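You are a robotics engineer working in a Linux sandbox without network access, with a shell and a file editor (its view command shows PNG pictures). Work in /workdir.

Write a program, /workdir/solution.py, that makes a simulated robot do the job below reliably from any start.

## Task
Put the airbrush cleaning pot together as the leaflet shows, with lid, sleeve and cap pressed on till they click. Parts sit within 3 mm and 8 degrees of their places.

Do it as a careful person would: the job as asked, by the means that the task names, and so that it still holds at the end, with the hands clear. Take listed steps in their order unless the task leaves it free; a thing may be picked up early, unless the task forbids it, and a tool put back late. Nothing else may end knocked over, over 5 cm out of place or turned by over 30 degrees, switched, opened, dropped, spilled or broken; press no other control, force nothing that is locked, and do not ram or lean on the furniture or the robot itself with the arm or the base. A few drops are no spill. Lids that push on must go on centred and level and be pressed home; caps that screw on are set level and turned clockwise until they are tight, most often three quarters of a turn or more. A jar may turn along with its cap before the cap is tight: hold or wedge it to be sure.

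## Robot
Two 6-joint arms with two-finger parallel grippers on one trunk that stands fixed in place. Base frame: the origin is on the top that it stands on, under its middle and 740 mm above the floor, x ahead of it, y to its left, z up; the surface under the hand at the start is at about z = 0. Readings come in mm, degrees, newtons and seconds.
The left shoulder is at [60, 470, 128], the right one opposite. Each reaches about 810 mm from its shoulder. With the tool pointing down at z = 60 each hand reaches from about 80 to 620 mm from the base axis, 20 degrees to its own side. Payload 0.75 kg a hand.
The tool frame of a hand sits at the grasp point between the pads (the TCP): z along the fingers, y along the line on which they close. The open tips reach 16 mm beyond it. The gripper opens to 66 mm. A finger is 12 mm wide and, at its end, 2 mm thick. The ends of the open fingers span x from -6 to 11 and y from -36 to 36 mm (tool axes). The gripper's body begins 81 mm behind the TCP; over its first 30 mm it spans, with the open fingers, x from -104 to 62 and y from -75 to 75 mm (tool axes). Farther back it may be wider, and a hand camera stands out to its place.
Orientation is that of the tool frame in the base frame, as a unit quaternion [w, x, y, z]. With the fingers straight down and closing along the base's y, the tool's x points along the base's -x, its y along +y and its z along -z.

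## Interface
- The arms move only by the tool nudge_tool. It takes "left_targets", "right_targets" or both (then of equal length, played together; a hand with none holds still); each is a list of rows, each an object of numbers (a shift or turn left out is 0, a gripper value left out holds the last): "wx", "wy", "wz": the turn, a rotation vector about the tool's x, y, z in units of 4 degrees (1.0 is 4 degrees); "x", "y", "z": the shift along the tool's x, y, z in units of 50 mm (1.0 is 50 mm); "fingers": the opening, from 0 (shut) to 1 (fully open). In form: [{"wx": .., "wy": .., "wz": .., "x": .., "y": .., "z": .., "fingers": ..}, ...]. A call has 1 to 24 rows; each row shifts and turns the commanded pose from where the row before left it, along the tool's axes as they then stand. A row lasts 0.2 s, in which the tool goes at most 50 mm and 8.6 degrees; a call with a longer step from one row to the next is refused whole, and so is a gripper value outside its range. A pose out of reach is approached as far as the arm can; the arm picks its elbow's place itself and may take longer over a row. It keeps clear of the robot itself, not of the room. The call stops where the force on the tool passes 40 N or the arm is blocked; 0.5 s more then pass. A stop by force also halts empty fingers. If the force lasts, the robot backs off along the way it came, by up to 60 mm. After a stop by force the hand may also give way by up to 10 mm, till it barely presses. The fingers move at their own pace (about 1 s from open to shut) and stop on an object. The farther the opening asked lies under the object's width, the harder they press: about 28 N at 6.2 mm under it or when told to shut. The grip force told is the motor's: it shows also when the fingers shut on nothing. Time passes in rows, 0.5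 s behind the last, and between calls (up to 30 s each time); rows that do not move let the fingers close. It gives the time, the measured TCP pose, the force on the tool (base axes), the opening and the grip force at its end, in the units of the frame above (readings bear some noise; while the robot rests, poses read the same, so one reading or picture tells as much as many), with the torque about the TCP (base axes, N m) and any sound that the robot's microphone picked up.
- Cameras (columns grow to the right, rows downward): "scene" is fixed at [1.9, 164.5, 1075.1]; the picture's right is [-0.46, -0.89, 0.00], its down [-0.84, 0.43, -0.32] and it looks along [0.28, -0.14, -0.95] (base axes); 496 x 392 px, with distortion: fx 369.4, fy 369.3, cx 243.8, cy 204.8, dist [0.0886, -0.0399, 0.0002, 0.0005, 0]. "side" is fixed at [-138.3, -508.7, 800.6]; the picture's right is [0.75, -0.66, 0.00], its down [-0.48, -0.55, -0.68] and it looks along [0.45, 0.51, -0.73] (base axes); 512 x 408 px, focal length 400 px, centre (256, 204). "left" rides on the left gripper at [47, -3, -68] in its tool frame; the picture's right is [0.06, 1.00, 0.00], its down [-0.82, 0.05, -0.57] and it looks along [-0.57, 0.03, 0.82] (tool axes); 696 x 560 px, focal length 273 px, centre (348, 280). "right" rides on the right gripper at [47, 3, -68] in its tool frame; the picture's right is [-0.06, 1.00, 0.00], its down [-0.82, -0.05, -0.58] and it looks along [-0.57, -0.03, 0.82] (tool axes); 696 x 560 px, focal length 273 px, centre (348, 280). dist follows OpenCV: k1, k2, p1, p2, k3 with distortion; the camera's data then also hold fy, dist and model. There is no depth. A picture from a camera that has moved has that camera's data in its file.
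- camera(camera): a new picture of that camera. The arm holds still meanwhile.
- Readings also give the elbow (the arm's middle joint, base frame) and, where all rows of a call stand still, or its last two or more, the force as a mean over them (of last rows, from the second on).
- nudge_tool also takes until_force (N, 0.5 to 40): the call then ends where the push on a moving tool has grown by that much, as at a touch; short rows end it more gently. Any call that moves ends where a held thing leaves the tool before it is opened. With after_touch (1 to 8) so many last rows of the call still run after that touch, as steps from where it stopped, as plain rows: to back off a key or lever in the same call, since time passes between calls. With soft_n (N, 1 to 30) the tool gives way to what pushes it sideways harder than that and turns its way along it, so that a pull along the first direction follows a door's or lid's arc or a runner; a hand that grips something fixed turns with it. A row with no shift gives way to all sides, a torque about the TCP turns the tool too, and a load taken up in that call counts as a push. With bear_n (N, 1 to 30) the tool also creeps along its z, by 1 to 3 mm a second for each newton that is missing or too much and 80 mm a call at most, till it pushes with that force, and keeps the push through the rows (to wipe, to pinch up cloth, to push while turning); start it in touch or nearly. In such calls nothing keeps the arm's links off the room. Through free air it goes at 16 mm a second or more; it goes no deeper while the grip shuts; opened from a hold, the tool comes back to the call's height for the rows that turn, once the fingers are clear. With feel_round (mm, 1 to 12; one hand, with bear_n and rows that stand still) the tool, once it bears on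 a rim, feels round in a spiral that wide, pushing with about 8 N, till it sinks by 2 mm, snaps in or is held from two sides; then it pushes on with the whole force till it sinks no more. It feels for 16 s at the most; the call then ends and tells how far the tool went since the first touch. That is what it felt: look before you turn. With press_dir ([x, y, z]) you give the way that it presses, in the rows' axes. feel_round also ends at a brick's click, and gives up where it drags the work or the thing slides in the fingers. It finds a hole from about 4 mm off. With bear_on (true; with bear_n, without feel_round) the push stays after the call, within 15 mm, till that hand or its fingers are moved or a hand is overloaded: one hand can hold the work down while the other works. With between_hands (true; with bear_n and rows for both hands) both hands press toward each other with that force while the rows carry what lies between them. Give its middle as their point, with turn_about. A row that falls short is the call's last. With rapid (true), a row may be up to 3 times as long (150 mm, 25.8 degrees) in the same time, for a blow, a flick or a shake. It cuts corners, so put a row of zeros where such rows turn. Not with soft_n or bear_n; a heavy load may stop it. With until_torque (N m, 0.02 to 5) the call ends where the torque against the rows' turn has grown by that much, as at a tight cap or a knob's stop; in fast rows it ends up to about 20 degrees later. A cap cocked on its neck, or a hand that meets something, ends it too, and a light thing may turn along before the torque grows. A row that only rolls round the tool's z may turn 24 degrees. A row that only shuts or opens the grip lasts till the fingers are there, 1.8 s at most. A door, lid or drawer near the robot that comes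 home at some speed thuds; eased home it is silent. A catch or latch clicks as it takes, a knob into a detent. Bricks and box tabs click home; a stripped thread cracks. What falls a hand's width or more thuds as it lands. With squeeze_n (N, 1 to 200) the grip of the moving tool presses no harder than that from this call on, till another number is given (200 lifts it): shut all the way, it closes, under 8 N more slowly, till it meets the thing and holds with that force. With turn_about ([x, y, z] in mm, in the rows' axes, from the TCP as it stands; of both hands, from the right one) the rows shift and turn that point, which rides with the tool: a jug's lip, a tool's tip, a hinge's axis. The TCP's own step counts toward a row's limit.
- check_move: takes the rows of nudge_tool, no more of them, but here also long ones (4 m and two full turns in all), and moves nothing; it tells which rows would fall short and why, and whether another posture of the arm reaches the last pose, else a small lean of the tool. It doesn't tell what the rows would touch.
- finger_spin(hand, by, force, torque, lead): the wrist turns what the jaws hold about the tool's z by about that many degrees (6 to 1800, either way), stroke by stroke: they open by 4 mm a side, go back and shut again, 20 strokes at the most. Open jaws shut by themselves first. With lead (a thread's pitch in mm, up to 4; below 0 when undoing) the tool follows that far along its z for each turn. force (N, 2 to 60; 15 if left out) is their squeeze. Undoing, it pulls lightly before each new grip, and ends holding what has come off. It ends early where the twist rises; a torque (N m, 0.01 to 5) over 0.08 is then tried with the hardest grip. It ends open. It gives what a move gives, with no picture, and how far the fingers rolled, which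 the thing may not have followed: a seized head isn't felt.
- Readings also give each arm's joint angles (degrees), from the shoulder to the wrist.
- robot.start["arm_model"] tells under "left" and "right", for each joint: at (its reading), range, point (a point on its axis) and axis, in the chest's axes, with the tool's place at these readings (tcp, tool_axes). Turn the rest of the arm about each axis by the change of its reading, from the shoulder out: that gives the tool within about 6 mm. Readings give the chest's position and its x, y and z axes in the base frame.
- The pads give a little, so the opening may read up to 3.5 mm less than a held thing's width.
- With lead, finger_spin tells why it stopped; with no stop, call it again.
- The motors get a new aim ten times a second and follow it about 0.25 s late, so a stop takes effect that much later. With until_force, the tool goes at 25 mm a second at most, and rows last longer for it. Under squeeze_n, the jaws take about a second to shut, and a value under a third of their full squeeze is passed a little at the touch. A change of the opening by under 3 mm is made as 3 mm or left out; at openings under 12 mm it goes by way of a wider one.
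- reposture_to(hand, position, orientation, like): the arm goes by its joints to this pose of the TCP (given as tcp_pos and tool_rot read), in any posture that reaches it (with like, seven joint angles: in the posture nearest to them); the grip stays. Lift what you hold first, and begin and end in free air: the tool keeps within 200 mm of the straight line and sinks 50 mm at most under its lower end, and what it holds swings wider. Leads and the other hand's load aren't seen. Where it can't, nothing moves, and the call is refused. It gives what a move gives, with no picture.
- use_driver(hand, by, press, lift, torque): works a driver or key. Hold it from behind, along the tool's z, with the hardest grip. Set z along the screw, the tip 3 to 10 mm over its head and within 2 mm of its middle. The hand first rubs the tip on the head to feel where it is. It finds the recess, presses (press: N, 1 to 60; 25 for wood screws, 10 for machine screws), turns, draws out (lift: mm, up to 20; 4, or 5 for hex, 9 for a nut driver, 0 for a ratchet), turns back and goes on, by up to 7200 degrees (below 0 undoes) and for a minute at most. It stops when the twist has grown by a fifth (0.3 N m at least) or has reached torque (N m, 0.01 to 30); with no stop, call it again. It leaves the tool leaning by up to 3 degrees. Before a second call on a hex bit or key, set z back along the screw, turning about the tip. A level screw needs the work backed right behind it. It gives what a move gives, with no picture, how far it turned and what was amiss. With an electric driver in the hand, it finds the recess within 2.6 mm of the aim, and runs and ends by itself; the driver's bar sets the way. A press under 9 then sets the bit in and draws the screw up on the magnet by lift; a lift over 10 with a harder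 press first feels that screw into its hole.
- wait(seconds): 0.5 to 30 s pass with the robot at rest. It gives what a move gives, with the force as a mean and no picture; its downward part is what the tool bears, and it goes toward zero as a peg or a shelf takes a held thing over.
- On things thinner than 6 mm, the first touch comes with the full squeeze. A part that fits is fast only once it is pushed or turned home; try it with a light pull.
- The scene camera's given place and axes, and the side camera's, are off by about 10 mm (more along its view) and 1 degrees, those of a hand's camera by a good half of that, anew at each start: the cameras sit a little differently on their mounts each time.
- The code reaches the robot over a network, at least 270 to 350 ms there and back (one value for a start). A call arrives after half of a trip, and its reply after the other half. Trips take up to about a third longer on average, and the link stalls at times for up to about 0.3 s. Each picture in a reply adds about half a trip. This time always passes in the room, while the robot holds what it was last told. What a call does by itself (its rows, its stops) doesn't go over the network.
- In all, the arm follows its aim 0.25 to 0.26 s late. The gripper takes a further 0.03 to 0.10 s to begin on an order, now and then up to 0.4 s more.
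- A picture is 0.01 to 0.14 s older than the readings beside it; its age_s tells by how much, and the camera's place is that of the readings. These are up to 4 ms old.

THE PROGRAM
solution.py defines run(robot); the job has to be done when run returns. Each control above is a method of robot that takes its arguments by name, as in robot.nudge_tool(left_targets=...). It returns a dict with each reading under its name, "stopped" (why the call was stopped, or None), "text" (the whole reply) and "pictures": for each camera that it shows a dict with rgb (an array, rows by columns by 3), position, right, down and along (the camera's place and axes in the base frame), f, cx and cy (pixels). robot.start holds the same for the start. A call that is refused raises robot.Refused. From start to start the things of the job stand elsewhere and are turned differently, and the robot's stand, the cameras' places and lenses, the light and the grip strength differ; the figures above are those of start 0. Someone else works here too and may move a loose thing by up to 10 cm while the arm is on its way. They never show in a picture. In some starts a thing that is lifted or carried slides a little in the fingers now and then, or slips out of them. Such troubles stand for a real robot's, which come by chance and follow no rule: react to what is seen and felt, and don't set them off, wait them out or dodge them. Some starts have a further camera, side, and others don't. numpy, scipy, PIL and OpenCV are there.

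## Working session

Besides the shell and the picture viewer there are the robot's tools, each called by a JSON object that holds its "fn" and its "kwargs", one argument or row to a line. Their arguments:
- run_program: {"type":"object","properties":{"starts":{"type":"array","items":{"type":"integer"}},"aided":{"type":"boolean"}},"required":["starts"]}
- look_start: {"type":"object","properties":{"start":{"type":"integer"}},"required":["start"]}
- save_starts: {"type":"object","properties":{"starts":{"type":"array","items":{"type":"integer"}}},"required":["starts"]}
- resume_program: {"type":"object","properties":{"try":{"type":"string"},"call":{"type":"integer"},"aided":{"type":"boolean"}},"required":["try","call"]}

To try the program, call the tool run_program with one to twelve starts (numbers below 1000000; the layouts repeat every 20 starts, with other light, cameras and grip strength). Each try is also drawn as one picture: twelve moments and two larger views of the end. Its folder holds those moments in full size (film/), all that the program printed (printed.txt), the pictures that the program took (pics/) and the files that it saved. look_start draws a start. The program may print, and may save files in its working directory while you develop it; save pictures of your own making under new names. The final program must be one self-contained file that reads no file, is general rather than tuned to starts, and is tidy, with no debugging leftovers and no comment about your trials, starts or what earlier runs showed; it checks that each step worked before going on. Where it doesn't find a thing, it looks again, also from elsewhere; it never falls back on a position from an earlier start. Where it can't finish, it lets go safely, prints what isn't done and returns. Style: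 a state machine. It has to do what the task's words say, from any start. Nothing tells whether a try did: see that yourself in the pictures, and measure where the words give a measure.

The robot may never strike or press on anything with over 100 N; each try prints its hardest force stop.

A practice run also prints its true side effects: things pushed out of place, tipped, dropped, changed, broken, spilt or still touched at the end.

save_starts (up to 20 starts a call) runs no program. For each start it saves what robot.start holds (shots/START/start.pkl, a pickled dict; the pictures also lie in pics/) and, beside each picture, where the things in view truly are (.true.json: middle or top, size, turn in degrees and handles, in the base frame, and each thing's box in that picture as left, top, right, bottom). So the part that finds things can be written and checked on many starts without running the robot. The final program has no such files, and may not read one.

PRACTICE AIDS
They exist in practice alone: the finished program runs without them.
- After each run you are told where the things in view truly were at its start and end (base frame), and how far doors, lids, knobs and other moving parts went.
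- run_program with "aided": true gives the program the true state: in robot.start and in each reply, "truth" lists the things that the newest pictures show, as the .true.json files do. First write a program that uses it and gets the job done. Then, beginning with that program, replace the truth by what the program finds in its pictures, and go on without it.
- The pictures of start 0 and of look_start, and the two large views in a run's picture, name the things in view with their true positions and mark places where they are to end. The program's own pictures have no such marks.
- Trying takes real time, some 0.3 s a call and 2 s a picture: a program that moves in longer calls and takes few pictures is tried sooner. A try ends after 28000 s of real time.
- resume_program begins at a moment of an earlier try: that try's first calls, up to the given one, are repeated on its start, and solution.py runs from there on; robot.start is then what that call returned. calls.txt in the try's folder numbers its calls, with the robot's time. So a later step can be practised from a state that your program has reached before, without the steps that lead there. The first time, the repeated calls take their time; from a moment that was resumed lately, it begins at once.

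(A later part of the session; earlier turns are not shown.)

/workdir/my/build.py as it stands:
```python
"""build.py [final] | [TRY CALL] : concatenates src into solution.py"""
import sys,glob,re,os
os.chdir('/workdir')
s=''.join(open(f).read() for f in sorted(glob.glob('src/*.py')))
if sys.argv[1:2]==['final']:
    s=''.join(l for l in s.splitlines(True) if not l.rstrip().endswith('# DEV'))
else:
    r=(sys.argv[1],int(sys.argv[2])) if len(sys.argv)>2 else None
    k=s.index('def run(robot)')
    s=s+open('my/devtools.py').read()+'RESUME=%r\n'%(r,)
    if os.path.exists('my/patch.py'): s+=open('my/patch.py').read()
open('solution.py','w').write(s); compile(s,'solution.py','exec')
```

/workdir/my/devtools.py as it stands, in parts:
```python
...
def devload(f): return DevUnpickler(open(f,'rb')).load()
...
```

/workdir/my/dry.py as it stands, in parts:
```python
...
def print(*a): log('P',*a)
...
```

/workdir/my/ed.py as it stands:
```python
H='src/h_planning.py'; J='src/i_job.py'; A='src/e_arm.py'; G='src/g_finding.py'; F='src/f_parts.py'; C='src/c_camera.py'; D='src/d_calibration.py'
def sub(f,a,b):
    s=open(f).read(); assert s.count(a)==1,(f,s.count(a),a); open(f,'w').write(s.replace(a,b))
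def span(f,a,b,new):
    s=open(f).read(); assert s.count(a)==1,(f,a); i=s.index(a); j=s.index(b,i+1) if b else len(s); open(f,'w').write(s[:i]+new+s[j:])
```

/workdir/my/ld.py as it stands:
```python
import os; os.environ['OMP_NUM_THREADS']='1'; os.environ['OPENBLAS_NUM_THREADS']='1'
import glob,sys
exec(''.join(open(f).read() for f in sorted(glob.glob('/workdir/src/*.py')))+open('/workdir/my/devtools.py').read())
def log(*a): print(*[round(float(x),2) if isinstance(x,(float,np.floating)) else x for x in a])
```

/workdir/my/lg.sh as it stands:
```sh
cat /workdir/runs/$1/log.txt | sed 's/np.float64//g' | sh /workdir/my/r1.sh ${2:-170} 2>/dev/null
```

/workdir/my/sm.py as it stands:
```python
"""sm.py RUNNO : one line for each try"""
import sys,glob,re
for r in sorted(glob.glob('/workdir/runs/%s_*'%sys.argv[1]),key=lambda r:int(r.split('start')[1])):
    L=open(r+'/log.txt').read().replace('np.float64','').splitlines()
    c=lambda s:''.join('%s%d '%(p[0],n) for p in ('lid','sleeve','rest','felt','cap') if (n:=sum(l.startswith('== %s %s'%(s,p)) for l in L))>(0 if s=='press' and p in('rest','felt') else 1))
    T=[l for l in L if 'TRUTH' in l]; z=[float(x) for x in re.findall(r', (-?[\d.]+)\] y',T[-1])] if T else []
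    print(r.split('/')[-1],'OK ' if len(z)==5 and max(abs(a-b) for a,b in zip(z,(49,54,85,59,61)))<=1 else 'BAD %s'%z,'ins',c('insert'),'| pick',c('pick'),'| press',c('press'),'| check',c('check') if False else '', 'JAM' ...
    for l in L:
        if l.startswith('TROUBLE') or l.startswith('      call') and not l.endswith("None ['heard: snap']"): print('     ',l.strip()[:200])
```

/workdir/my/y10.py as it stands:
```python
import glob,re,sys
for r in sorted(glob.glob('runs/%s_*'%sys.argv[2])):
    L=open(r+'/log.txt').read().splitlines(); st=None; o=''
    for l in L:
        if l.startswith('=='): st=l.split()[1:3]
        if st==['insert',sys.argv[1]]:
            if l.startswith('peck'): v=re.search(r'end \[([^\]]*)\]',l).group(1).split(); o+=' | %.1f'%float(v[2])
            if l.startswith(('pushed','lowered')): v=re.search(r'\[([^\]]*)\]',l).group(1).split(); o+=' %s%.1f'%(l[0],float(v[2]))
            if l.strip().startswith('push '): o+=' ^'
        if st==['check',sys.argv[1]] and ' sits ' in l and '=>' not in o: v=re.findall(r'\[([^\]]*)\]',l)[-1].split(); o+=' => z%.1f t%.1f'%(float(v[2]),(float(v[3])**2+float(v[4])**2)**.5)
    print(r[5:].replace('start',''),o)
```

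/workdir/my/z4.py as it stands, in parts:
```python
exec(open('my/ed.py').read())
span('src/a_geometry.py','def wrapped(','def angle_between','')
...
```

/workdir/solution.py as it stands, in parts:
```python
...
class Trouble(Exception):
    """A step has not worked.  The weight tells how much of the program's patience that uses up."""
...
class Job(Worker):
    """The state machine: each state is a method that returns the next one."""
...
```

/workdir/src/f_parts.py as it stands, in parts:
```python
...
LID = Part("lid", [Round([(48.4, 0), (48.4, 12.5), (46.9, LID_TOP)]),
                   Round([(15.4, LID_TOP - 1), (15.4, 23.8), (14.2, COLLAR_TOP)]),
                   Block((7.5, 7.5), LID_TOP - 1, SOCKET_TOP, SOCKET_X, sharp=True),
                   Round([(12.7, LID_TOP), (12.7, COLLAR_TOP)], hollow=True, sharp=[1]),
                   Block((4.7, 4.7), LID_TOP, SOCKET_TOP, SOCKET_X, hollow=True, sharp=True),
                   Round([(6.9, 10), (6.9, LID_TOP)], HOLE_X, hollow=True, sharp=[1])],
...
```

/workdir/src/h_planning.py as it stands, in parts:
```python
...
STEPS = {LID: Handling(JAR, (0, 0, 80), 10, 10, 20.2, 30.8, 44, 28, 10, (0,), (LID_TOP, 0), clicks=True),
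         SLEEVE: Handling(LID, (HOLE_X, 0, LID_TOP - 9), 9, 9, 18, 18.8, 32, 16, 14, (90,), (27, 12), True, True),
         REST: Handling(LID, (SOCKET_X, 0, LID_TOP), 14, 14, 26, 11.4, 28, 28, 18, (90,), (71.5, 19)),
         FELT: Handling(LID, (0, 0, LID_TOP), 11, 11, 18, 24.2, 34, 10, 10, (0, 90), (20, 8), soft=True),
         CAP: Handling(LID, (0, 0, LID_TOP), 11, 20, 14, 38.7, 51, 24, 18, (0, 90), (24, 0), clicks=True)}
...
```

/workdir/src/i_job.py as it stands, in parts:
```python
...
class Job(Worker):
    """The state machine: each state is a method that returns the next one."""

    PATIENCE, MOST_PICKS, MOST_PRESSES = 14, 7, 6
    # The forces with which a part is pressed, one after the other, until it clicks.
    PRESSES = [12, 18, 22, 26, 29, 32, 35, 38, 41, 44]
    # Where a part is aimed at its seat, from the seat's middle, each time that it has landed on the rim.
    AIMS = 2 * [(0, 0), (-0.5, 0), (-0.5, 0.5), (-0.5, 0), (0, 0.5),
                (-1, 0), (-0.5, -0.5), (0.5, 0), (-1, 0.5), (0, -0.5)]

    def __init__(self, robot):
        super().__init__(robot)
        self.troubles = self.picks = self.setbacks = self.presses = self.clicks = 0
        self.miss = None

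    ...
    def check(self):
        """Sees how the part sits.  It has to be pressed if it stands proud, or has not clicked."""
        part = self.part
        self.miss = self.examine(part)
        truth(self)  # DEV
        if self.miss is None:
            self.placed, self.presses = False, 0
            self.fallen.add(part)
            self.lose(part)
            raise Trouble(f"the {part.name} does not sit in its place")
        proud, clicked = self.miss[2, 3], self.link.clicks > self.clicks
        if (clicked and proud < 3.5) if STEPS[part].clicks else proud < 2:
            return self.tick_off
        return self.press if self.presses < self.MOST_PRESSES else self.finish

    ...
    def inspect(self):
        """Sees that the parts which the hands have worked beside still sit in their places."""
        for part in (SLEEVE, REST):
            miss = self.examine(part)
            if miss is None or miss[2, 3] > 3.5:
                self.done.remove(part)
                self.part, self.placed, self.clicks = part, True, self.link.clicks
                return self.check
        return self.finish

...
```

```bash
cd /workdir; python my/sm.py 042; for p in lid rest felt; do echo $p; python my/y10.py $p 042; done; grep TRUTH runs/042_start83/log.txt | tail -4 | cut -c1-260
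```

```text
042_start73 OK  ins r3  | pick  | press  | check  
042_start74 OK  ins c2  | pick  | press  | check  
042_start75 OK  ins  | pick l2  | press  | check  
      call 48 {} stopped in row 7 (left hand): the held thing left the tool; the commanded pose is now the measured one []
      TROUBLE Trouble('the left arm was stopped: stopped in row 7 (left hand): the held thing left the tool; the commanded pose is now the measured one')
042_start76 OK  ins l2  | pick  | press  | check  
042_start77 OK  ins l2  | pick  | press  | check  
042_start78 OK  ins r2  | pick  | press  | check  
042_start79 OK  ins  | pick  | press  | check  
042_start80 OK  ins s2 r4  | pick  | press  | check  
042_start81 OK  ins  | pick  | press  | check  
042_start82 OK  ins l2 r2  | pick  | press r3  | check  
042_start83 OK  ins r2 c2  | pick  | press  | check  
042_start84 OK  ins s2  | pick s2  | press  | check  
lid
042_73  | 1.6 => z1.2 t0.2
042_74  | 0.9 => z1.1 t0.3
042_75  | 7.2 ^ ^ p5.0 l5.0 ^ p2.9 l3.3 ^ ^ p1.8 => z1.1 t0.3
042_76  | 7.2 ^ ^ p5.5 l5.4 ^ ^ p4.8 | 1.1 => z1.4 t0.5
042_77  | 10.3 | 1.4 => z0.8 t0.3
042_78  | 3.6 ^ p1.4 l0.8 => z0.9 t0.6
042_79  | 1.4 => z1.5 t0.2
042_80  | 1.3 => z1.4 t0.2
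042_81  | 1.3 => z0.7 t0.4
042_82  | 10.0 ^ ^ p9.1 | 2.6 => z1.1 t0.6
042_83  | 9.9 ^ ^ p4.4 l1.4 => z1.4 t0.6
042_84  | 7.5 ^ ^ p2.6 l1.0 => z0.8 t0.1
rest
042_73  | 14.4 | 14.4 | 1.9 => z0.8 t1.8
042_74  | 13.9 ^ ^ ^ p2.4 l1.9 => z-0.0 t0.4
042_75  | 13.6 ^ ^ p2.1 l1.6 => z0.8 t1.2
042_76  | 1.1 => z0.9 t1.0
042_77  | 13.6 ^ ^ p6.8 l4.1 ^ p2.2 l1.6 => z0.3 t0.3
042_78  | 13.5 ^ ^ ^ ^ p12.5 | 0.6 => z-0.4 t0.0
042_79  | 13.6 ^ ^ ^ ^ p-0.5 l-0.4 => z0.6 t0.8
042_80  | 14.9 | 13.5 ^ ^ ^ ^ p13.5 | 13.5 ^ ^ ^ ^ p13.5 | 12.4 ^ p10.2 l7.5 ^ p5.5 l3.6 ^ ^ p0.9 l1.2 => z0.5 t0.4
042_81  | 13.5 ^ ^ ^ ^ p2.7 l4.6 ^ p2.2 l0.3 => z1.4 t1.4
042_82  | 14.3 | 13.6 ^ ^ ^ ^ p1.1 l0.3 => z2.5 t2.5
042_83  | 14.5 | 13.7 ^ ^ p7.7 l5.6 ^ p3.7 l1.5 => z1.1 t1.4
042_84  | -0.5 => z1.0 t1.1
felt
042_73  | 4.2 ^ ^ p1.6 l1.7 => z-0.1 t0.3
042_74  | 3.2 => z0.7 t0.8
042_75  | 5.8 ^ ^ p2.9 l2.2 => z0.0 t0.2
042_76  | 10.1 ^ ^ p5.8 l3.4 => z0.2 t0.6
042_77  | 10.5 ^ ^ p8.4 l7.5 ^ ^ p5.0 l5.5 ^ ^ p3.6 l1.6 => z0.3 t0.7
042_78  | 0.7 => z0.3 t0.5
042_79  | 2.2 => z-0.1 t0.2
042_80  | 3.8 => z0.6 t0.7
042_81  | 0.9 => z0.1 t0.1
042_82  | 9.8 ^ ^ p6.6 l2.4 => z0.1 t0.3
042_83  | 4.7 ^ ^ p0.8 l0.6 => z-0.1 t1.0
042_84  | 0.4 => z-0.1 t0.4
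   TRUTH lid [0.0, 0.0, 49.0] y-88.0 t0; sleeve [1.0, -32.0, 54.0] y-179.0 t0; rest [-1.0, 32.0, 85.0] y-89.0 t0; filter [-1.0, 0.0, 59.0] y2.0 t0; jar [346.  16.  57.]
   TRUTH lid [0.0, 0.0, 49.0] y-89.0 t0; sleeve [0.0, -32.0, 54.0] y-180.0 t0; rest [-1.0, 32.0, 85.0] y-90.0 t0; filter [-1.0, 0.0, 59.0] y1.0 t0; cap [0.0, 0.0, 62.0] y-64.0 t0; jar [346.  15.  57.]
   TRUTH lid [0.0, 0.0, 49.0] y-89.0 t0; sleeve [0.0, -32.0, 54.0] y-180.0 t0; rest [-1.0, 32.0, 85.0] y-89.0 t0; filter [-1.0, 0.0, 59.0] y1.0 t0; cap [0.0, 0.0, 61.0] y-64.0 t0; jar [346.  15.  57.]
   TRUTH lid [0.0, 0.0, 49.0] y-89.0 t0; sleeve [0.0, -32.0, 54.0] y-180.0 t0; rest [-1.0, 32.0, 85.0] y-89.0 t0; filter [-1.0, 0.0, 59.0] y1.0 t0; cap [0.0, 0.0, 61.0] y-64.0 t0; jar [346.  15.  57.]
```

```bash
cd /workdir; grep -v "settle\|     push" runs/042_start82/log.txt | sed 's/np.float64//g' | sed -n '/== release rest/,/== approach felt/p' | cut -c1-220; echo; echo "sits rest z (all checks in 040-042), truth z"; for s in runs/04[012]_*; do sed -n '/== release rest/,/== approach felt/p' $s/log.txt | sed 's/np.float64//g' | awk '/ sits rest/{s=$0} /TRUTH/{match($0,/rest \[[^]]*\]/); n=split(s,a,"["); print a[n], substr($0,RSTART,RLENGTH)}' | sed "s|^|${s#runs/} |"; done
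```

```text
== release rest call 310 t 445.2
== check rest call 315 t 454.3
watch lean 20 bend 60 q4  -17 q5  80 q6   45 | 145.69
   40 lid lid [(0.89)] [-0.02  1.64 -0.75  0.    0.06  3.92]
   41 sits rest [(0.91), (0.93), (0.6)] [ 0.96  0.73  2.49 -0.24 -2.52 -3.88]
   TRUTH lid [0.0, 0.0, 49.0] y-87.0 t0; sleeve [1.0, -32.0, 54.0] y-173.0 t0; rest [-2.0, 31.0, 85.0] y-89.0 t0; jar [333.  14.  57.]
== press rest call 318 t 458.9
press left lean  8 bend 50 q4   -8 q5  87 q6   35 | [ 0.   0.  71.5]
   42 lid lid [(0.92)] [-0.1  -0.22 -0.21 -0.01 -0.1  -1.39]
   43 sits rest [(0.97), (0.97), (0.97)] [-0.03  0.23  2.48  0.02 -1.08 -2.62]
touch [-0.14  0.08  2.  ] [ 2.  -1.9  9.2]
pressed [-0.2   0.51  2.14] [ 7.  -9.   4.8]
== check rest call 369 t 516.2
watch lean 20 bend 65 q4   -6 q5  74 q6    9 | 145.69
   44 lid lid [(0.92)] [ 0.17  0.34  0.13  0.03 -0.03  2.11]
   45 sits rest [(0.98), (0.98), (0.97)] [-0.7   1.05  2.39 -0.04 -0.39 -3.48]
   TRUTH lid [0.0, 0.0, 49.0] y-87.0 t0; sleeve [1.0, -31.0, 54.0] y-174.0 t0; rest [-2.0, 32.0, 85.0] y-89.0 t0; jar [333.  13.  57.]
== press rest call 372 t 520.4
press left lean  8 bend 52 q4   -8 q5  86 q6 -146 | [ 0.   0.  71.5]
   46 lid lid [(0.98)] [ 0.16  0.14  0.23 -0.07 -0.14 -0.59]
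   47 sits rest [(0.78), (0.76), (0.79)] [-0.6   0.66  4.13 -0.35  1.63 -1.93]
touch [0.03 0.57 1.97] [ 10.5 -14.1   6.6]
pressed [-0.02  1.51  1.6 ] [ 3.8 -6.1  2.5]
== check rest call 398 t 556.8
watch lean 30 bend 59 q4   24 q5  84 q6  -68 | 145.69
   48 lid lid [(0.92)] [-0.11 -0.01 -0.05 -0.05  0.07 -6.22]
   49 sits rest [(0.74), (0.76), (0.76)] [-0.36  0.08  2.68  0.35  0.34  1.14]
   TRUTH lid [0.0, 0.0, 49.0] y-87.0 t0; sleeve [1.0, -31.0, 54.0] y-174.0 t0; rest [-2.0, 32.0, 85.0] y-90.0 t0; jar [333.  13.  57.]
== press rest call 401 t 562.9
press left lean  8 bend 49 q4   -9 q5  88 q6   41 | [ 0.   0.  71.5]
   50 lid lid [(0.92)] [ 0.04 -0.12 -0.13  0.02 -0.02  1.74]
   51 sits rest [(0.94), (0.93), (0.93)] [-0.47 -0.78  2.31  0.36 -0.42 -0.66]
touch [-0.18 -0.49  1.96] [ 10.1 -15.9   8.4]
pressed [-0.16 -0.36  1.91] [  8.6 -11.1   7.2]
== check rest call 427 t 598.0
watch lean 20 bend 64 q4   -6 q5  74 q6    9 | 145.69
   52 lid lid [(0.9)] [ 0.11  0.16  0.02 -0.05  0.06 -0.64]
   53 sits rest [(0.81), (0.88), (0.46)] [ 0.14 -1.04  0.73  0.48 -0.19  0.48]
   TRUTH lid [0.0, 0.0, 49.0] y-87.0 t0; sleeve [1.0, -31.0, 54.0] y-174.0 t0; rest [-2.0, 32.0, 85.0] y-90.0 t0; jar [333.  13.  57.]
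== tick_off rest call 430 t 602.1
== find rest call 430 t 602.1
== approach felt call 430 t 602.1

sits rest z (all checks in 040-042), truth z
040_start44  0.84  0.38  1.1  -0.21 -1.78 -1.2 ] rest [0.0, 32.0, 85.0]
040_start47  1.09 -0.25  1.39  0.37 -2.38  1.19] rest [-2.0, 32.0, 85.0]
040_start52  0.58  0.47  1.05  0.65 -1.35  0.49] rest [-3.0, 32.0, 85.0]
040_start53  0.48 -1.33  1.16 -0.09 -1.12  0.02] rest [-1.0, 32.0, 85.0]
040_start54  0.14  0.05  0.47 -0.08  0.04 -0.19] rest [0.0, 32.0, 85.0]
040_start55  0.12 -0.24  0.43 -0.14 -0.22 -0.51] rest [-1.0, 32.0, 85.0]
040_start56  0.02 -0.42  0.94 -0.1  -0.58 -1.54] rest [-1.0, 32.0, 85.0]
040_start57 -0.1  -0.86  0.26 -0.2   0.1  -1.25] rest [-4.0, 32.0, 85.0]
040_start58  0.85 -1.11  1.3   0.1  -1.85 -1.25] rest [-1.0, 32.0, 85.0]
040_start59 -0.11 -0.17  0.7   0.16  0.31  0.07] rest [0.0, 32.0, 85.0]
040_start60  0.14 -0.7   0.51 -0.4  -0.54 -0.92] rest [3.0, 32.0, 85.0]
040_start61  0.43 -0.11  1.35  0.05 -1.37 -0.83] rest [0.0, 32.0, 85.0]
041_start54  0.02 -0.15  0.38 -0.08 -0.16  0.18] rest [1.0, 32.0, 85.0]
041_start62  0.48 -0.27  1.92 -0.02 -1.38 -0.07] rest [1.0, 32.0, 85.0]
041_start63  0.45  0.31  1.04 -0.04 -1.19 -0.62] rest [-2.0, 32.0, 85.0]
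041_start64 -0.01  1.28  0.12  0.34 -0.05  0.12] rest [-3.0, 32.0, 85.0]
041_start65 -0.01 -0.46  0.11 -0.35 -0.27 -1.6 ] rest [0.0, 32.0, 85.0]
041_start66  0.03  1.45  0.62  0.43 -0.35  0.89] rest [-3.0, 32.0, 85.0]
041_start67  0.11 -0.57  0.47 -0.09 -0.23 -0.44] rest [-2.0, 32.0, 85.0]
041_start68  0.79 -0.06  1.68  0.13 -1.93  0.13] rest [0.0, 32.0, 85.0]
041_start69  0.21 -1.19  0.64 -0.15 -0.63  0.81] rest [2.0, 32.0, 85.0]
041_start70  0.88  0.63  1.18  0.39 -2.08  0.85] rest [-1.0, 32.0, 85.0]
041_start71  1.14  0.1   1.51  0.39 -2.49 -0.06] rest [0.0, 32.0, 85.0]
041_start72  0.97 -0.03  1.84  0.28 -2.24 -0.29] rest [-2.0, 32.0, 85.0]
042_start73  0.84 -0.04  0.81  0.37 -1.8   0.04] rest [-1.0, 32.0, 85.0]
042_start74 -0.02 -0.77 -0.04 -0.22 -0.37  0.52] rest [2.0, 32.0, 85.0]
042_start75 -0.2   0.75  0.84  1.01  0.55 -2.24] rest [3.0, 32.0, 85.0]
042_start76  0.38 -1.18  0.93 -0.28 -0.98 -0.32] rest [0.0, 32.0, 85.0]
042_start77 -0.13 -0.66  0.31 -0.26 -0.05 -2.66] rest [-4.0, 31.0, 85.0]
042_start78  0.39 -1.16 -0.43  0.02 -0.02  1.66] rest [-1.0, 32.0, 85.0]
042_start79 -0.39  0.23  0.58  0.36  0.72 -0.55] rest [-2.0, 32.0, 85.0]
042_start80  0.18 -1.29  0.54 -0.09 -0.43  0.02] rest [2.0, 32.0, 85.0]
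042_start81  0.48 -0.2   1.36 -0.   -1.44 -0.52] rest [-1.0, 32.0, 85.0]
042_start82  0.96  0.73  2.49 -0.24 -2.52 -3.88] rest [-2.0, 31.0, 85.0]
042_start82 -0.7   1.05  2.39 -0.04 -0.39 -3.48] rest [-2.0, 32.0, 85.0]
042_start82 -0.36  0.08  2.68  0.35  0.34  1.14] rest [-2.0, 32.0, 85.0]
042_start82  0.14 -1.04  0.73  0.48 -0.19  0.48] rest [-2.0, 32.0, 85.0]
042_start83  0.56 -0.1   1.1  -0.41 -1.37 -1.76] rest [-1.0, 32.0, 85.0]
042_start84  0.35  0.21  0.96  0.32 -1.01  1.16] rest [-1.0, 32.0, 85.0]
```

```bash
cd /workdir; cat > my/z5.py <<'EOF'
exec(open('my/lv.py').read())
import sys,glob
for r in sys.argv[1:]:
    ks=sorted(int(f.split('/k')[-1][:-4]) for f in glob.glob(r+'/k*.pkl'))
    out=[]
    for k in ks:
        job,name=devload(f'{r}/k{k}.pkl')
        if job.room and LID in job.room.places and job.done and name in('approach','insert','release','check','tick_off','press','finish'):
            P=job.room.places[LID]; out.append('%s%s %.1f'%(name[:3],job.part.name[0] if job.part else '',P[2,3]-92))
    print(r[5:],' '.join(out))
EOF
python my/z5.py runs/042_start82 runs/042_start83 runs/041_start62 runs/041_start72 runs/042_start74; cat my/big.py
```

```text
042_start82 apps 0.0 inss 0.3 rels 0.5 ches 0.5 pres 0.0 ches -0.0 appr -0.3 insr 0.1 insr 0.2 relr 0.2 cher 0.2 prer -0.5 cher -0.7 prer -0.6 cher -0.4 prer -0.4 cher -0.6 appf -0.5 insf 0.0 relf -0.0 chef -0.0 appc 0.2 insc 0.5 relc 0.2 chec 0.2 prec -0.2 chec 0.1 fin -0.0
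042_start83 apps 0.0 inss -0.0 rels 0.1 ches 0.1 pres -0.2 ches -0.4 appr -0.2 insr -0.0 insr 0.3 relr 0.1 cher 0.1 appf -0.2 insf 0.5 relf 0.2 chef 0.2 appc -0.0 insc -0.0 insc -0.3 relc -0.2 chec -0.2 prec 0.0 chec 0.4 fin -0.0
041_start62 apps 0.0 inss -0.1 rels -0.1 ches -0.1 pres -0.4 ches -0.2 appr -0.5 insr 0.2 relr 0.3 cher 0.3 appf 0.0 insf -0.2 relf -0.2 chef -0.2 appc -0.1 insc 0.3 relc 0.1 chec 0.1 prec 0.1 chec 0.1 fin 0.2
041_start72 apps -0.4 apps -0.4 inss -0.2 rels -0.2 ches -0.2 pres -0.3 ches -0.5 appr -0.7 insr -0.5 relr -0.2 cher -0.2 appf -0.5 insf -0.1 relf -0.4 chef -0.4 appc -0.3 insc -0.2 relc -0.3 chec -0.3 prec -0.3 chec -0.1 fin -0.2
042_start74 apps -0.1 inss 0.1 rels 0.1 ches 0.1 pres -0.3 ches -0.2 appr -0.4 insr 0.0 relr 0.0 cher 0.0 appf -0.1 insf 0.2 relf 0.2 chef 0.2 appc 0.3 insc 0.4 insc 0.1 relc 0.1 chec 0.1 prec -0.0 chec 0.1 fin 0.2
"""big.py RUN n n n : large overlays"""
exec(open('my/lv.py').read())
ims=[]
for n in sys.argv[2:]:
    d=devload('runs/%s/v%03d.pkl'%(sys.argv[1],int(n))); ims.append(overlay(d['views'][0],d['part'],d['place'],d['others'],600,d['held']))
save('g1',tile(ims,min(3,len(ims))))
```

```bash
cd /workdir; python my/big.py 042_start82 41 43 45 49 51 53
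```

```text
(no output)
```

View /workdir/pics/g1.png

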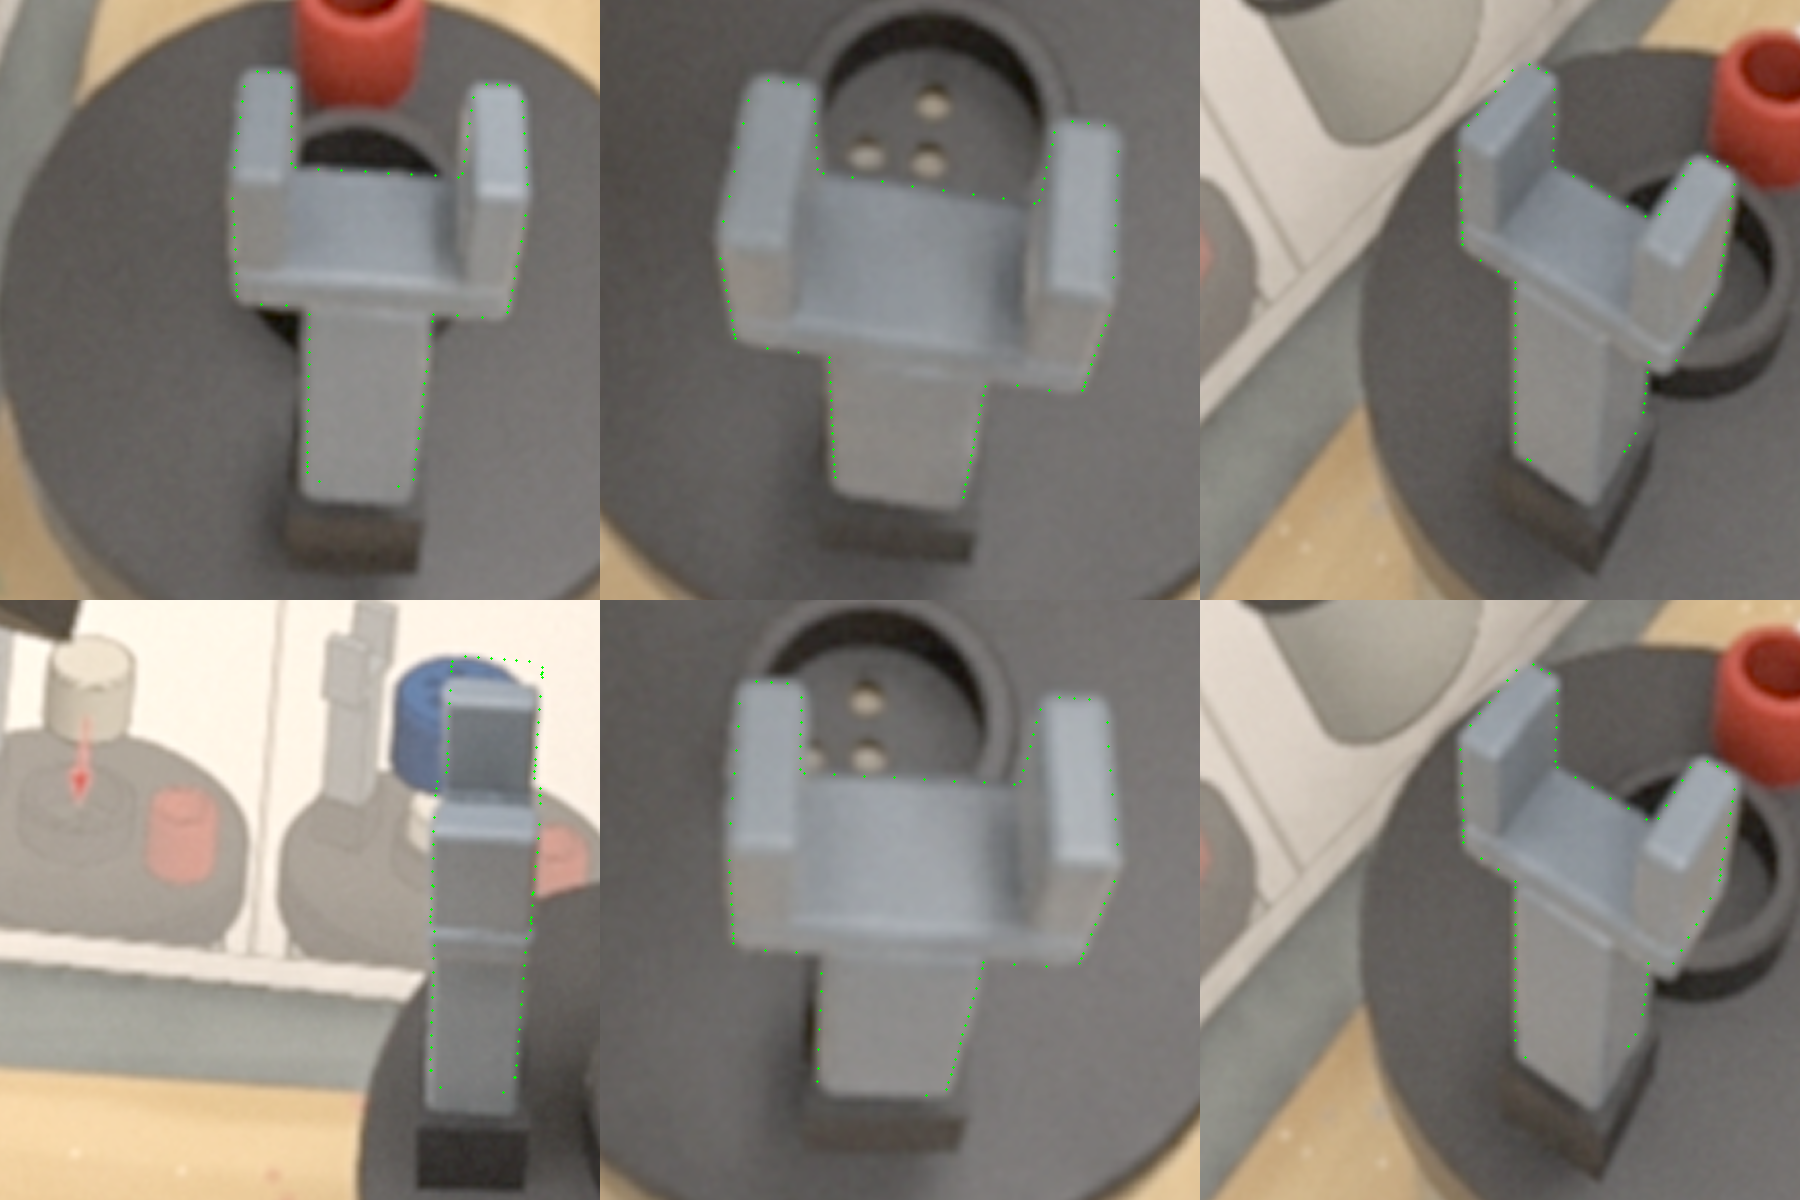

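```bash
cd /workdir; cat > my/z6.py <<'EOF'
exec(open('my/ed.py').read())
sub(J,'''        proud, clicked = self.miss[2, 3], self.link.clicks > self.clicks
        if (clicked and proud < 3.5) if STEPS[part].clicks else proud < 2:
''','''        proud, clicked = self.miss[2, 3], self.link.clicks > self.clicks
        fast = clicked if STEPS[part].clicks else (proud < 2 or self.presses > 0)
        if fast and proud < self.MOST_PROUD:
''')
sub(J,'''            if miss is None or miss[2, 3] > 3.5:''','''            if miss is None or miss[2, 3] > self.MOST_PROUD:''')
sub(J,'''    PATIENCE, MOST_PICKS, MOST_PRESSES = 14, 7, 6
''','''    PATIENCE, MOST_PICKS, MOST_PRESSES = 14, 7, 6
    # How far over its seat a picture may put a part that is home.
    MOST_PROUD = 3.5
''')
EOF
python my/z6.py; python my/build.py; rm -rf runs/01[0-9]_* runs/02[0-7]_*; du -sh runs
```

```text
20G	runs
```

{"fn": "run_program", "kwargs": {
  "starts": [5005,5106,5207,5308,5409,5510,5611,5712,5813,5914,6015,6116],
  "aided": true
}}

```text
start 5005: the program ran to its end; ended at 597 s after 405 calls; force stops 0; side effects: none; picture: runs/043_start5005/film.png
truly, at the start (base frame, mm): glass jar middle [356.0, -186.0, 57.0], turned 126.0 degrees; forked rest middle [208.0, 249.0, 18.0], turned -167.0 degrees; felt filter middle [334.0, -91.0, 22.0], turned -41.0 degrees; pot lid middle [189.0, 107.0, 26.0], turned -86.0 degrees; rubber inlet sleeve middle [183.0, -142.0, 26.0], turned -90.0 degrees; filter cap middle [320.0, 22.0, 24.0], turned -59.0 degrees; display stand box middle [322.0, 674.0, 8.0], turned -92.0 degrees
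truly, at the end (base frame, mm): glass jar middle [356.0, -184.0, 57.0], turned 128.0 degrees; forked rest middle [355.0, -152.0, 142.0], turned -88.0 degrees; felt filter middle [356.0, -184.0, 116.0], turned -15.0 degrees; pot lid middle [356.0, -184.0, 106.0], turned -88.0 degrees; rubber inlet sleeve middle [358.0, -215.0, 111.0], turned -98.0 degrees; filter cap middle [356.0, -184.0, 118.0], turned -37.0 degrees; display stand box middle [322.0, 674.0, 8.0], turned -92.0 degrees
the lid is in its place
the sleeve is in its place
the rest is in its place
the felt is in its place
the cap is in its place
the pot is put together

start 5106: the program ran to its end; ended at 684 s after 433 calls; force stops 0; side effects: none; picture: runs/043_start5106/film.png
truly, at the start (base frame, mm): glass jar middle [298.0, -22.0, 57.0], turned -155.0 degrees; forked rest middle [271.0, 270.0, 18.0], turned -161.0 degrees; felt filter middle [451.0, -158.0, 22.0], turned -161.0 degrees; pot lid middle [323.0, 140.0, 26.0], turned 31.0 degrees; rubber inlet sleeve middle [286.0, -305.0, 21.0], turned -164.0 degrees; filter cap middle [292.0, -146.0, 24.0], turned 55.0 degrees; work board middle [330.0, 12.0, 12.0], turned -87.0 degrees; cleaning pot leaflet middle [627.0, 28.0, 133.0], turned -89.0 degrees
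truly, at the end (base frame, mm): glass jar middle [298.0, -25.0, 57.0], turned -152.0 degrees; forked rest middle [295.0, 7.0, 142.0], turned -84.0 degrees; felt filter middle [299.0, -25.0, 116.0], turned 137.0 degrees; pot lid middle [298.0, -25.0, 106.0], turned -84.0 degrees; rubber inlet sleeve middle [302.0, -56.0, 111.0], turned -127.0 degrees; filter cap middle [298.0, -25.0, 118.0], turned 70.0 degrees; display stand box middle [422.0, 674.0, 8.0], turned -92.0 degrees
the lid is in its place
the sleeve is in its place
the rest is in its place
the felt is in its place
the cap is in its place
the pot is put together

start 5207: the program ran to its end; ended at 727 s after 457 calls; force stops 0; side effects: none; picture: runs/043_start5207/film.png
truly, at the start (base frame, mm): glass jar middle [191.0, -48.0, 57.0], turned 97.0 degrees; forked rest middle [177.0, 288.0, 18.0], turned -162.0 degrees; felt filter middle [344.0, -75.0, 22.0], turned 126.0 degrees; pot lid middle [291.0, 184.0, 26.0], turned -39.0 degrees; rubber inlet sleeve middle [183.0, -206.0, 21.0], turned -111.0 degrees; filter cap middle [326.0, 14.0, 24.0], turned 18.0 degrees; display stand box middle [322.0, 674.0, 8.0], turned -92.0 degrees
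truly, at the end (base frame, mm): glass jar middle [191.0, -48.0, 57.0], turned 97.0 degrees; forked rest middle [188.0, -16.0, 142.0], turned -86.0 degrees; felt filter middle [191.0, -48.0, 116.0], turned 138.0 degrees; pot lid middle [191.0, -48.0, 106.0], turned -86.0 degrees; rubber inlet sleeve middle [193.0, -80.0, 111.0], turned -131.0 degrees; filter cap middle [191.0, -48.0, 118.0], turned 36.0 degrees; display stand box middle [322.0, 674.0, 8.0], turned -92.0 degrees
the lid is in its place
the sleeve is in its place
the rest is in its place
the felt is in its place
the cap is in its place
the pot is put together

start 5308: the program ran to its end; ended at 695 s after 446 calls; force stops 0; side effects: none; picture: runs/043_start5308/film.png
truly, at the start (base frame, mm): glass jar middle [326.0, 0.0, 57.0], turned -137.0 degrees; forked rest middle [310.0, 300.0, 18.0], turned -167.0 degrees; felt filter middle [359.0, -158.0, 22.0], turned -179.0 degrees; pot lid middle [409.0, 170.0, 26.0], turned -112.0 degrees; rubber inlet sleeve middle [305.0, -250.0, 21.0], turned 21.0 degrees; filter cap middle [305.0, -163.0, 24.0], turned -58.0 degrees; work board middle [344.0, 38.0, 12.0], turned -92.0 degrees; cleaning pot leaflet middle [615.0, -62.0, 133.0], turned -90.0 degrees
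truly, at the end (base frame, mm): glass jar middle [325.0, 2.0, 57.0], turned -135.0 degrees; forked rest middle [326.0, 34.0, 142.0], turned -92.0 degrees; felt filter middle [325.0, 2.0, 116.0], turned -159.0 degrees; pot lid middle [325.0, 2.0, 106.0], turned -91.0 degrees; rubber inlet sleeve middle [324.0, -30.0, 111.0], turned -141.0 degrees; filter cap middle [325.0, 2.0, 118.0], turned -30.0 degrees; display stand box middle [422.0, 674.0, 8.0], turned -92.0 degrees
the lid is in its place
the sleeve is in its place
the rest is in its place
the felt is in its place
the cap is in its place
the pot is put together

start 5409: the program ran to its end; ended at 752 s after 485 calls; force stops 0; side effects: none; picture: runs/043_start5409/film.png
truly, at the start (base frame, mm): glass jar middle [294.0, -72.0, 57.0], turned 5.0 degrees; forked rest middle [211.0, 247.0, 18.0], turned -167.0 degrees; felt filter middle [208.0, 43.0, 22.0], turned -48.0 degrees; pot lid middle [273.0, 142.0, 26.0], turned 129.0 degrees; rubber inlet sleeve middle [327.0, -237.0, 21.0], turned -29.0 degrees; filter cap middle [198.0, -182.0, 24.0], turned 40.0 degrees; work board middle [251.0, -14.0, 12.0], turned -91.0 degrees; cleaning pot leaflet middle [523.0, 57.0, 133.0], turned -92.0 degrees
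truly, at the end (base frame, mm): glass jar middle [296.0, -70.0, 57.0], turned 6.0 degrees; forked rest middle [296.0, -38.0, 142.0], turned -90.0 degrees; felt filter middle [295.0, -70.0, 116.0], turned -10.0 degrees; pot lid middle [296.0, -70.0, 106.0], turned -90.0 degrees; rubber inlet sleeve middle [296.0, -102.0, 111.0], turned -180.0 degrees; filter cap middle [296.0, -70.0, 118.0], turned 58.0 degrees
the lid is in its place
the sleeve is in its place
the rest is in its place
the felt is in its place
the cap is in its place
the pot is put together

start 5510: the program ran to its end; ended at 730 s after 476 calls; force stops 0; side effects: none; picture: runs/043_start5510/film.png
truly, at the start (base frame, mm): glass jar middle [361.0, -18.0, 57.0], turned 101.0 degrees; forked rest middle [302.0, 271.0, 18.0], turned -164.0 degrees; felt filter middle [402.0, 72.0, 22.0], turned -23.0 degrees; pot lid middle [318.0, 160.0, 26.0], turned -89.0 degrees; rubber inlet sleeve middle [282.0, -120.0, 26.0], turned -89.0 degrees; filter cap middle [371.0, -126.0, 24.0], turned 159.0 degrees; work board middle [351.0, 11.0, 12.0], turned -89.0 degrees; cleaning pot leaflet middle [633.0, -12.0, 133.0], turned -90.0 degrees
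truly, at the end (base frame, mm): glass jar middle [359.0, -15.0, 57.0], turned 100.0 degrees; forked rest middle [358.0, 17.0, 142.0], turned -89.0 degrees; felt filter middle [358.0, -15.0, 116.0], turned -57.0 degrees; pot lid middle [359.0, -15.0, 106.0], turned -89.0 degrees; rubber inlet sleeve middle [360.0, -46.0, 111.0], turned -86.0 degrees; filter cap middle [359.0, -15.0, 118.0], turned 169.0 degrees; display stand box middle [422.0, 674.0, 8.0], turned -92.0 degrees
the lid is in its place
the sleeve is in its place
the rest is in its place
the felt is in its place
the cap is in its place
the pot is put together

start 5611: the program ran to its end; ended at 777 s after 521 calls; force stops 0; side effects: none; picture: runs/043_start5611/film.png
truly, at the start (base frame, mm): glass jar middle [211.0, 4.0, 57.0], turned -23.0 degrees; forked rest middle [220.0, 294.0, 18.0], turned -164.0 degrees; felt filter middle [369.0, -69.0, 22.0], turned -13.0 degrees; pot lid middle [255.0, 181.0, 26.0], turned -105.0 degrees; rubber inlet sleeve middle [265.0, -234.0, 21.0], turned -168.0 degrees; filter cap middle [205.0, -147.0, 24.0], turned 38.0 degrees; work board middle [264.0, 34.0, 12.0], turned -90.0 degrees; cleaning pot leaflet middle [528.0, -12.0, 133.0], turned -90.0 degrees
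truly, at the end (base frame, mm): glass jar middle [242.0, -74.0, 57.0], turned -23.0 degrees; forked rest middle [242.0, -42.0, 142.0], turned -90.0 degrees; felt filter middle [242.0, -74.0, 116.0], turned -46.0 degrees; pot lid middle [242.0, -74.0, 106.0], turned -89.0 degrees; rubber inlet sleeve middle [243.0, -106.0, 111.0], turned 4.0 degrees; filter cap middle [242.0, -74.0, 118.0], turned 79.0 degrees; display stand box middle [322.0, 674.0, 8.0], turned -92.0 degrees
the lid is in its place
the sleeve is in its place
the rest is in its place
the felt is in its place
the cap is in its place
the pot is put together

start 5712: the program ran to its end; ended at 692 s after 406 calls; force stops 0; side effects: none; picture: runs/043_start5712/film.png
truly, at the start (base frame, mm): glass jar middle [278.0, -67.0, 57.0], turned 165.0 degrees; forked rest middle [211.0, 256.0, 18.0], turned -164.0 degrees; felt filter middle [281.0, -223.0, 22.0], turned 34.0 degrees; pot lid middle [288.0, 115.0, 26.0], turned 90.0 degrees; rubber inlet sleeve middle [178.0, 125.0, 21.0], turned 99.0 degrees; filter cap middle [369.0, -92.0, 24.0], turned -72.0 degrees; cleaning pot leaflet middle [532.0, -36.0, 133.0], turned -90.0 degrees; work board middle [261.0, -4.0, 12.0], turned -89.0 degrees
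truly, at the end (base frame, mm): glass jar middle [276.0, -67.0, 57.0], turned 164.0 degrees; forked rest middle [275.0, -35.0, 142.0], turned -89.0 degrees; felt filter middle [276.0, -66.0, 116.0], turned 76.0 degrees; pot lid middle [276.0, -67.0, 106.0], turned -89.0 degrees; rubber inlet sleeve middle [277.0, -98.0, 111.0], turned 2.0 degrees; filter cap middle [276.0, -67.0, 118.0], turned -143.0 degrees
the lid is in its place
the sleeve is in its place
the rest is in its place
the felt is in its place
the cap is in its place
the pot is put together

start 5813: the program ran to its end; ended at 637 s after 406 calls; force stops 0; side effects: none; picture: runs/043_start5813/film.png
truly, at the start (base frame, mm): glass jar middle [218.0, -96.0, 57.0], turned 143.0 degrees; forked rest middle [205.0, 225.0, 18.0], turned -163.0 degrees; felt filter middle [312.0, -185.0, 22.0], turned 48.0 degrees; pot lid middle [185.0, 84.0, 26.0], turned -156.0 degrees; rubber inlet sleeve middle [339.0, -267.0, 21.0], turned -142.0 degrees; filter cap middle [340.0, -66.0, 24.0], turned 81.0 degrees; display stand box middle [322.0, 674.0, 8.0], turned -92.0 degrees
truly, at the end (base frame, mm): glass jar middle [219.0, -95.0, 57.0], turned 147.0 degrees; forked rest middle [216.0, -63.0, 142.0], turned -86.0 degrees; felt filter middle [219.0, -94.0, 116.0], turned 122.0 degrees; pot lid middle [219.0, -95.0, 106.0], turned -85.0 degrees; rubber inlet sleeve middle [221.0, -126.0, 111.0], turned -134.0 degrees; filter cap middle [219.0, -95.0, 118.0], turned 124.0 degrees
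the lid is in its place
the sleeve is in its place
the rest is in its place
the felt is in its place
the cap is in its place
the pot is put together

start 5914: the program ran to its end; ended at 671 s after 446 calls; force stops 0; side effects: none; picture: runs/043_start5914/film.png
truly, at the start (base frame, mm): glass jar middle [317.0, -104.0, 57.0], turned 39.0 degrees; forked rest middle [253.0, 216.0, 18.0], turned -165.0 degrees; felt filter middle [328.0, 16.0, 22.0], turned 32.0 degrees; pot lid middle [268.0, 105.0, 26.0], turned -90.0 degrees; rubber inlet sleeve middle [221.0, -115.0, 21.0], turned -29.0 degrees; filter cap middle [391.0, -218.0, 24.0], turned -91.0 degrees; cleaning pot leaflet middle [563.0, 60.0, 133.0], turned -89.0 degrees; work board middle [298.0, -45.0, 12.0], turned -90.0 degrees
truly, at the end (base frame, mm): glass jar middle [319.0, -102.0, 57.0], turned 41.0 degrees; forked rest middle [318.0, -69.0, 142.0], turned -88.0 degrees; felt filter middle [319.0, -101.0, 116.0], turned 65.0 degrees; pot lid middle [319.0, -102.0, 106.0], turned -88.0 degrees; rubber inlet sleeve middle [320.0, -133.0, 111.0], turned -165.0 degrees; filter cap middle [319.0, -102.0, 118.0], turned -74.0 degrees; work board middle [299.0, -45.0, 12.0], turned -90.0 degrees
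the lid is in its place
the sleeve is in its place
the rest is in its place
the felt is in its place
the cap is in its place
the pot is put together

start 6015: the program ran to its end; ended at 762 s after 474 calls; force stops 0; side effects: none; picture: runs/043_start6015/film.png
truly, at the start (base frame, mm): glass jar middle [395.0, -96.0, 57.0], turned -102.0 degrees; forked rest middle [252.0, 236.0, 18.0], turned -166.0 degrees; felt filter middle [260.0, -39.0, 22.0], turned -89.0 degrees; pot lid middle [310.0, 118.0, 26.0], turned 77.0 degrees; rubber inlet sleeve middle [224.0, -29.0, 21.0], turned -69.0 degrees; filter cap middle [312.0, -224.0, 24.0], turned 164.0 degrees; work board middle [298.0, -25.0, 12.0], turned -90.0 degrees; cleaning pot leaflet middle [570.0, -103.0, 133.0], turned -92.0 degrees
truly, at the end (base frame, mm): glass jar middle [396.0, -93.0, 57.0], turned -101.0 degrees; forked rest middle [395.0, -61.0, 142.0], turned -90.0 degrees; felt filter middle [395.0, -93.0, 116.0], turned -74.0 degrees; pot lid middle [396.0, -93.0, 106.0], turned -89.0 degrees; rubber inlet sleeve middle [396.0, -124.0, 111.0], turned -169.0 degrees; filter cap middle [396.0, -93.0, 118.0], turned -170.0 degrees; display stand box middle [372.0, 624.0, 8.0], turned -92.0 degrees
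the lid is in its place
the sleeve is in its place
the rest is in its place
the felt is in its place
the cap is in its place
the pot is put together

start 6116: the program ran to its end; ended at 639 s after 388 calls; force stops 0; side effects: none; picture: runs/043_start6116/film.png
truly, at the start (base frame, mm): glass jar middle [340.0, -9.0, 57.0], turned 4.0 degrees; forked rest middle [222.0, 280.0, 18.0], turned -166.0 degrees; felt filter middle [201.0, -89.0, 22.0], turned -142.0 degrees; pot lid middle [309.0, 171.0, 26.0], turned -101.0 degrees; rubber inlet sleeve middle [211.0, -261.0, 21.0], turned 177.0 degrees; filter cap middle [304.0, -184.0, 24.0], turned -171.0 degrees; display stand box middle [322.0, 674.0, 8.0], turned -92.0 degrees; cleaning pot leaflet middle [531.0, -16.0, 133.0], turned -91.0 degrees; work board middle [265.0, 19.0, 12.0], turned -90.0 degrees
truly, at the end (base frame, mm): glass jar middle [341.0, -11.0, 57.0], turned 5.0 degrees; forked rest middle [341.0, 22.0, 142.0], turned -90.0 degrees; felt filter middle [340.0, -11.0, 116.0], turned -134.0 degrees; pot lid middle [341.0, -11.0, 106.0], turned -90.0 degrees; rubber inlet sleeve middle [341.0, -42.0, 111.0], turned -155.0 degrees; filter cap middle [341.0, -11.0, 118.0], turned -145.0 degrees; display stand box middle [322.0, 674.0, 8.0], turned -92.0 degrees
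the lid is in its place
the sleeve is in its place
the rest is in its place
the felt is in its place
the cap is in its place
the pot is put together
```

```bash
cd /workdir; python my/sm.py 043; for r in 043_start5611 042_start80; do grep -E "spot jar|^== (approach|pick) lid" runs/$r/log.txt | head -5 | cut -c1-120; done; rm -rf src_043; cp -r src src_043; python my/build.py final; python my/unused.py; awk 'length>120' solution.py; grep -n "open(\|pickle\|truth\|DEV\|import " solution.py; grep -n "#" solution.py | grep -v -- "-----"; wc -l solution.py; tail -c 900 solution.py
```

```text
043_start5005 OK  ins  | pick  | press  | check  
043_start5106 OK  ins  | pick  | press  | check  
043_start5207 OK  ins r2  | pick  | press  | check  
043_start5308 OK  ins l2  | pick  | press  | check  
043_start5409 OK  ins  | pick  | press f1  | check  
043_start5510 OK  ins l2  | pick  | press  | check  
043_start5611 OK  ins s3  | pick s2  | press  | check  
043_start5712 OK  ins  | pick  | press  | check  
043_start5813 OK  ins  | pick  | press  | check  
043_start5914 OK  ins r2  | pick  | press  | check  
043_start6015 OK  ins r2  | pick  | press  | check  
043_start6116 OK  ins  | pick  | press  | check  
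== approach lid call 37 t 70.4
   0 spot jar 0.86 0.56 0.32
== pick lid call 43 t 102.7
== approach lid call 37 t 72.2
   0 spot jar 0.91 0.37 0.18
== pick lid call 43 t 105.6
unused def run 2039
unused local edges 794 {'eye'}
undefined set()
no docstring ['outline']
5:import itertools
6:from dataclasses import dataclass
7:from functools import cached_property
9:import cv2
10:import numpy as np
11:from scipy.spatial.transform import Rotation
188:WOOD = np.float32([200, 158, 102])  # the colour that each camera is balanced to show the board in
191:# One finger in tool axes, y counted from its pad: three edges of its outline, and convex pieces that cover it.
614:        self.shunned = []  # poses that have led to trouble
1345:    base: Part          # what it is fitted to
1346:    seat: tuple         # where it comes to sit, in the base's axes
1347:    entry: float        # how far above that it meets the seat's rim
1348:    clear: float        # from how far above that on it is free of everything
1349:    grip: float         # the height on its axis at which the fingers take it
1350:    width: float        # its width there
1351:    opening: float      # the fingers' opening on the way to it and from it
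1352:    squeeze: float      # the force of the grip, N
1353:    coax: float         # the most force with which it is pushed over the rim, N
1354:    stops: tuple        # the tilts at which it may be laid down on the way
1355:    press: tuple        # the height at which it is pressed home, and the fingers' opening for that
1356:    soft: bool = False  # whether the grip flattens it
1450:# Places over the board's middle (x, y toward the arm's side, z), azimuth, lean and roll of the first pictures.
1454:# Places, in the board's axes, that are looked at in turn for a thing that is missing.
1764:    # How far over its seat a picture may put a part that is home.
1766:    # The forces with which a part is pressed, one after the other, until it clicks.
1768:    # Where a part is aimed at its seat, from the seat's middle, each time that it has landed on the rim.
2041 solution.py
arm not in self.free_arms():
                if arm in self.free_arms():
                    arm.fingers(arm.opening + 10)
                arm.line(shifted(arm.tool, EZ * 30), 0.4)
        return self.find if self.troubles < self.PATIENCE else self.finish

    def finish(self):
        """Lays down what is still in the hand, and draws the arms back."""
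        if self.held is not None:
            self.plan.turn_back()
            self.park(*self.free_arms())
            self.move(self.plan.arm, self.tool_at(30))
            self.set_down()
        self.park(*self.arms)
        return self.report

    def report(self):
        """The last state: tells what is not done."""
        left = [part.name for part in STEPS if part not in self.done]
        print("not done: " + ", ".join(left) if left else "the pot is put together")


def run(robot):
    job = Job(robot)
    job.work(job.survey)
```

```bash
cd /workdir; cat > my/patch.py <<'EOF'

Job.PATIENCE=1
def aim(self):
    raise Trouble("injected for a test")
Job.aim=aim
EOF
python my/build.py; tail -6 solution.py
```

```text
RESUME=None

Job.PATIENCE=1
def aim(self):
    raise Trouble("injected for a test")
Job.aim=aim
```

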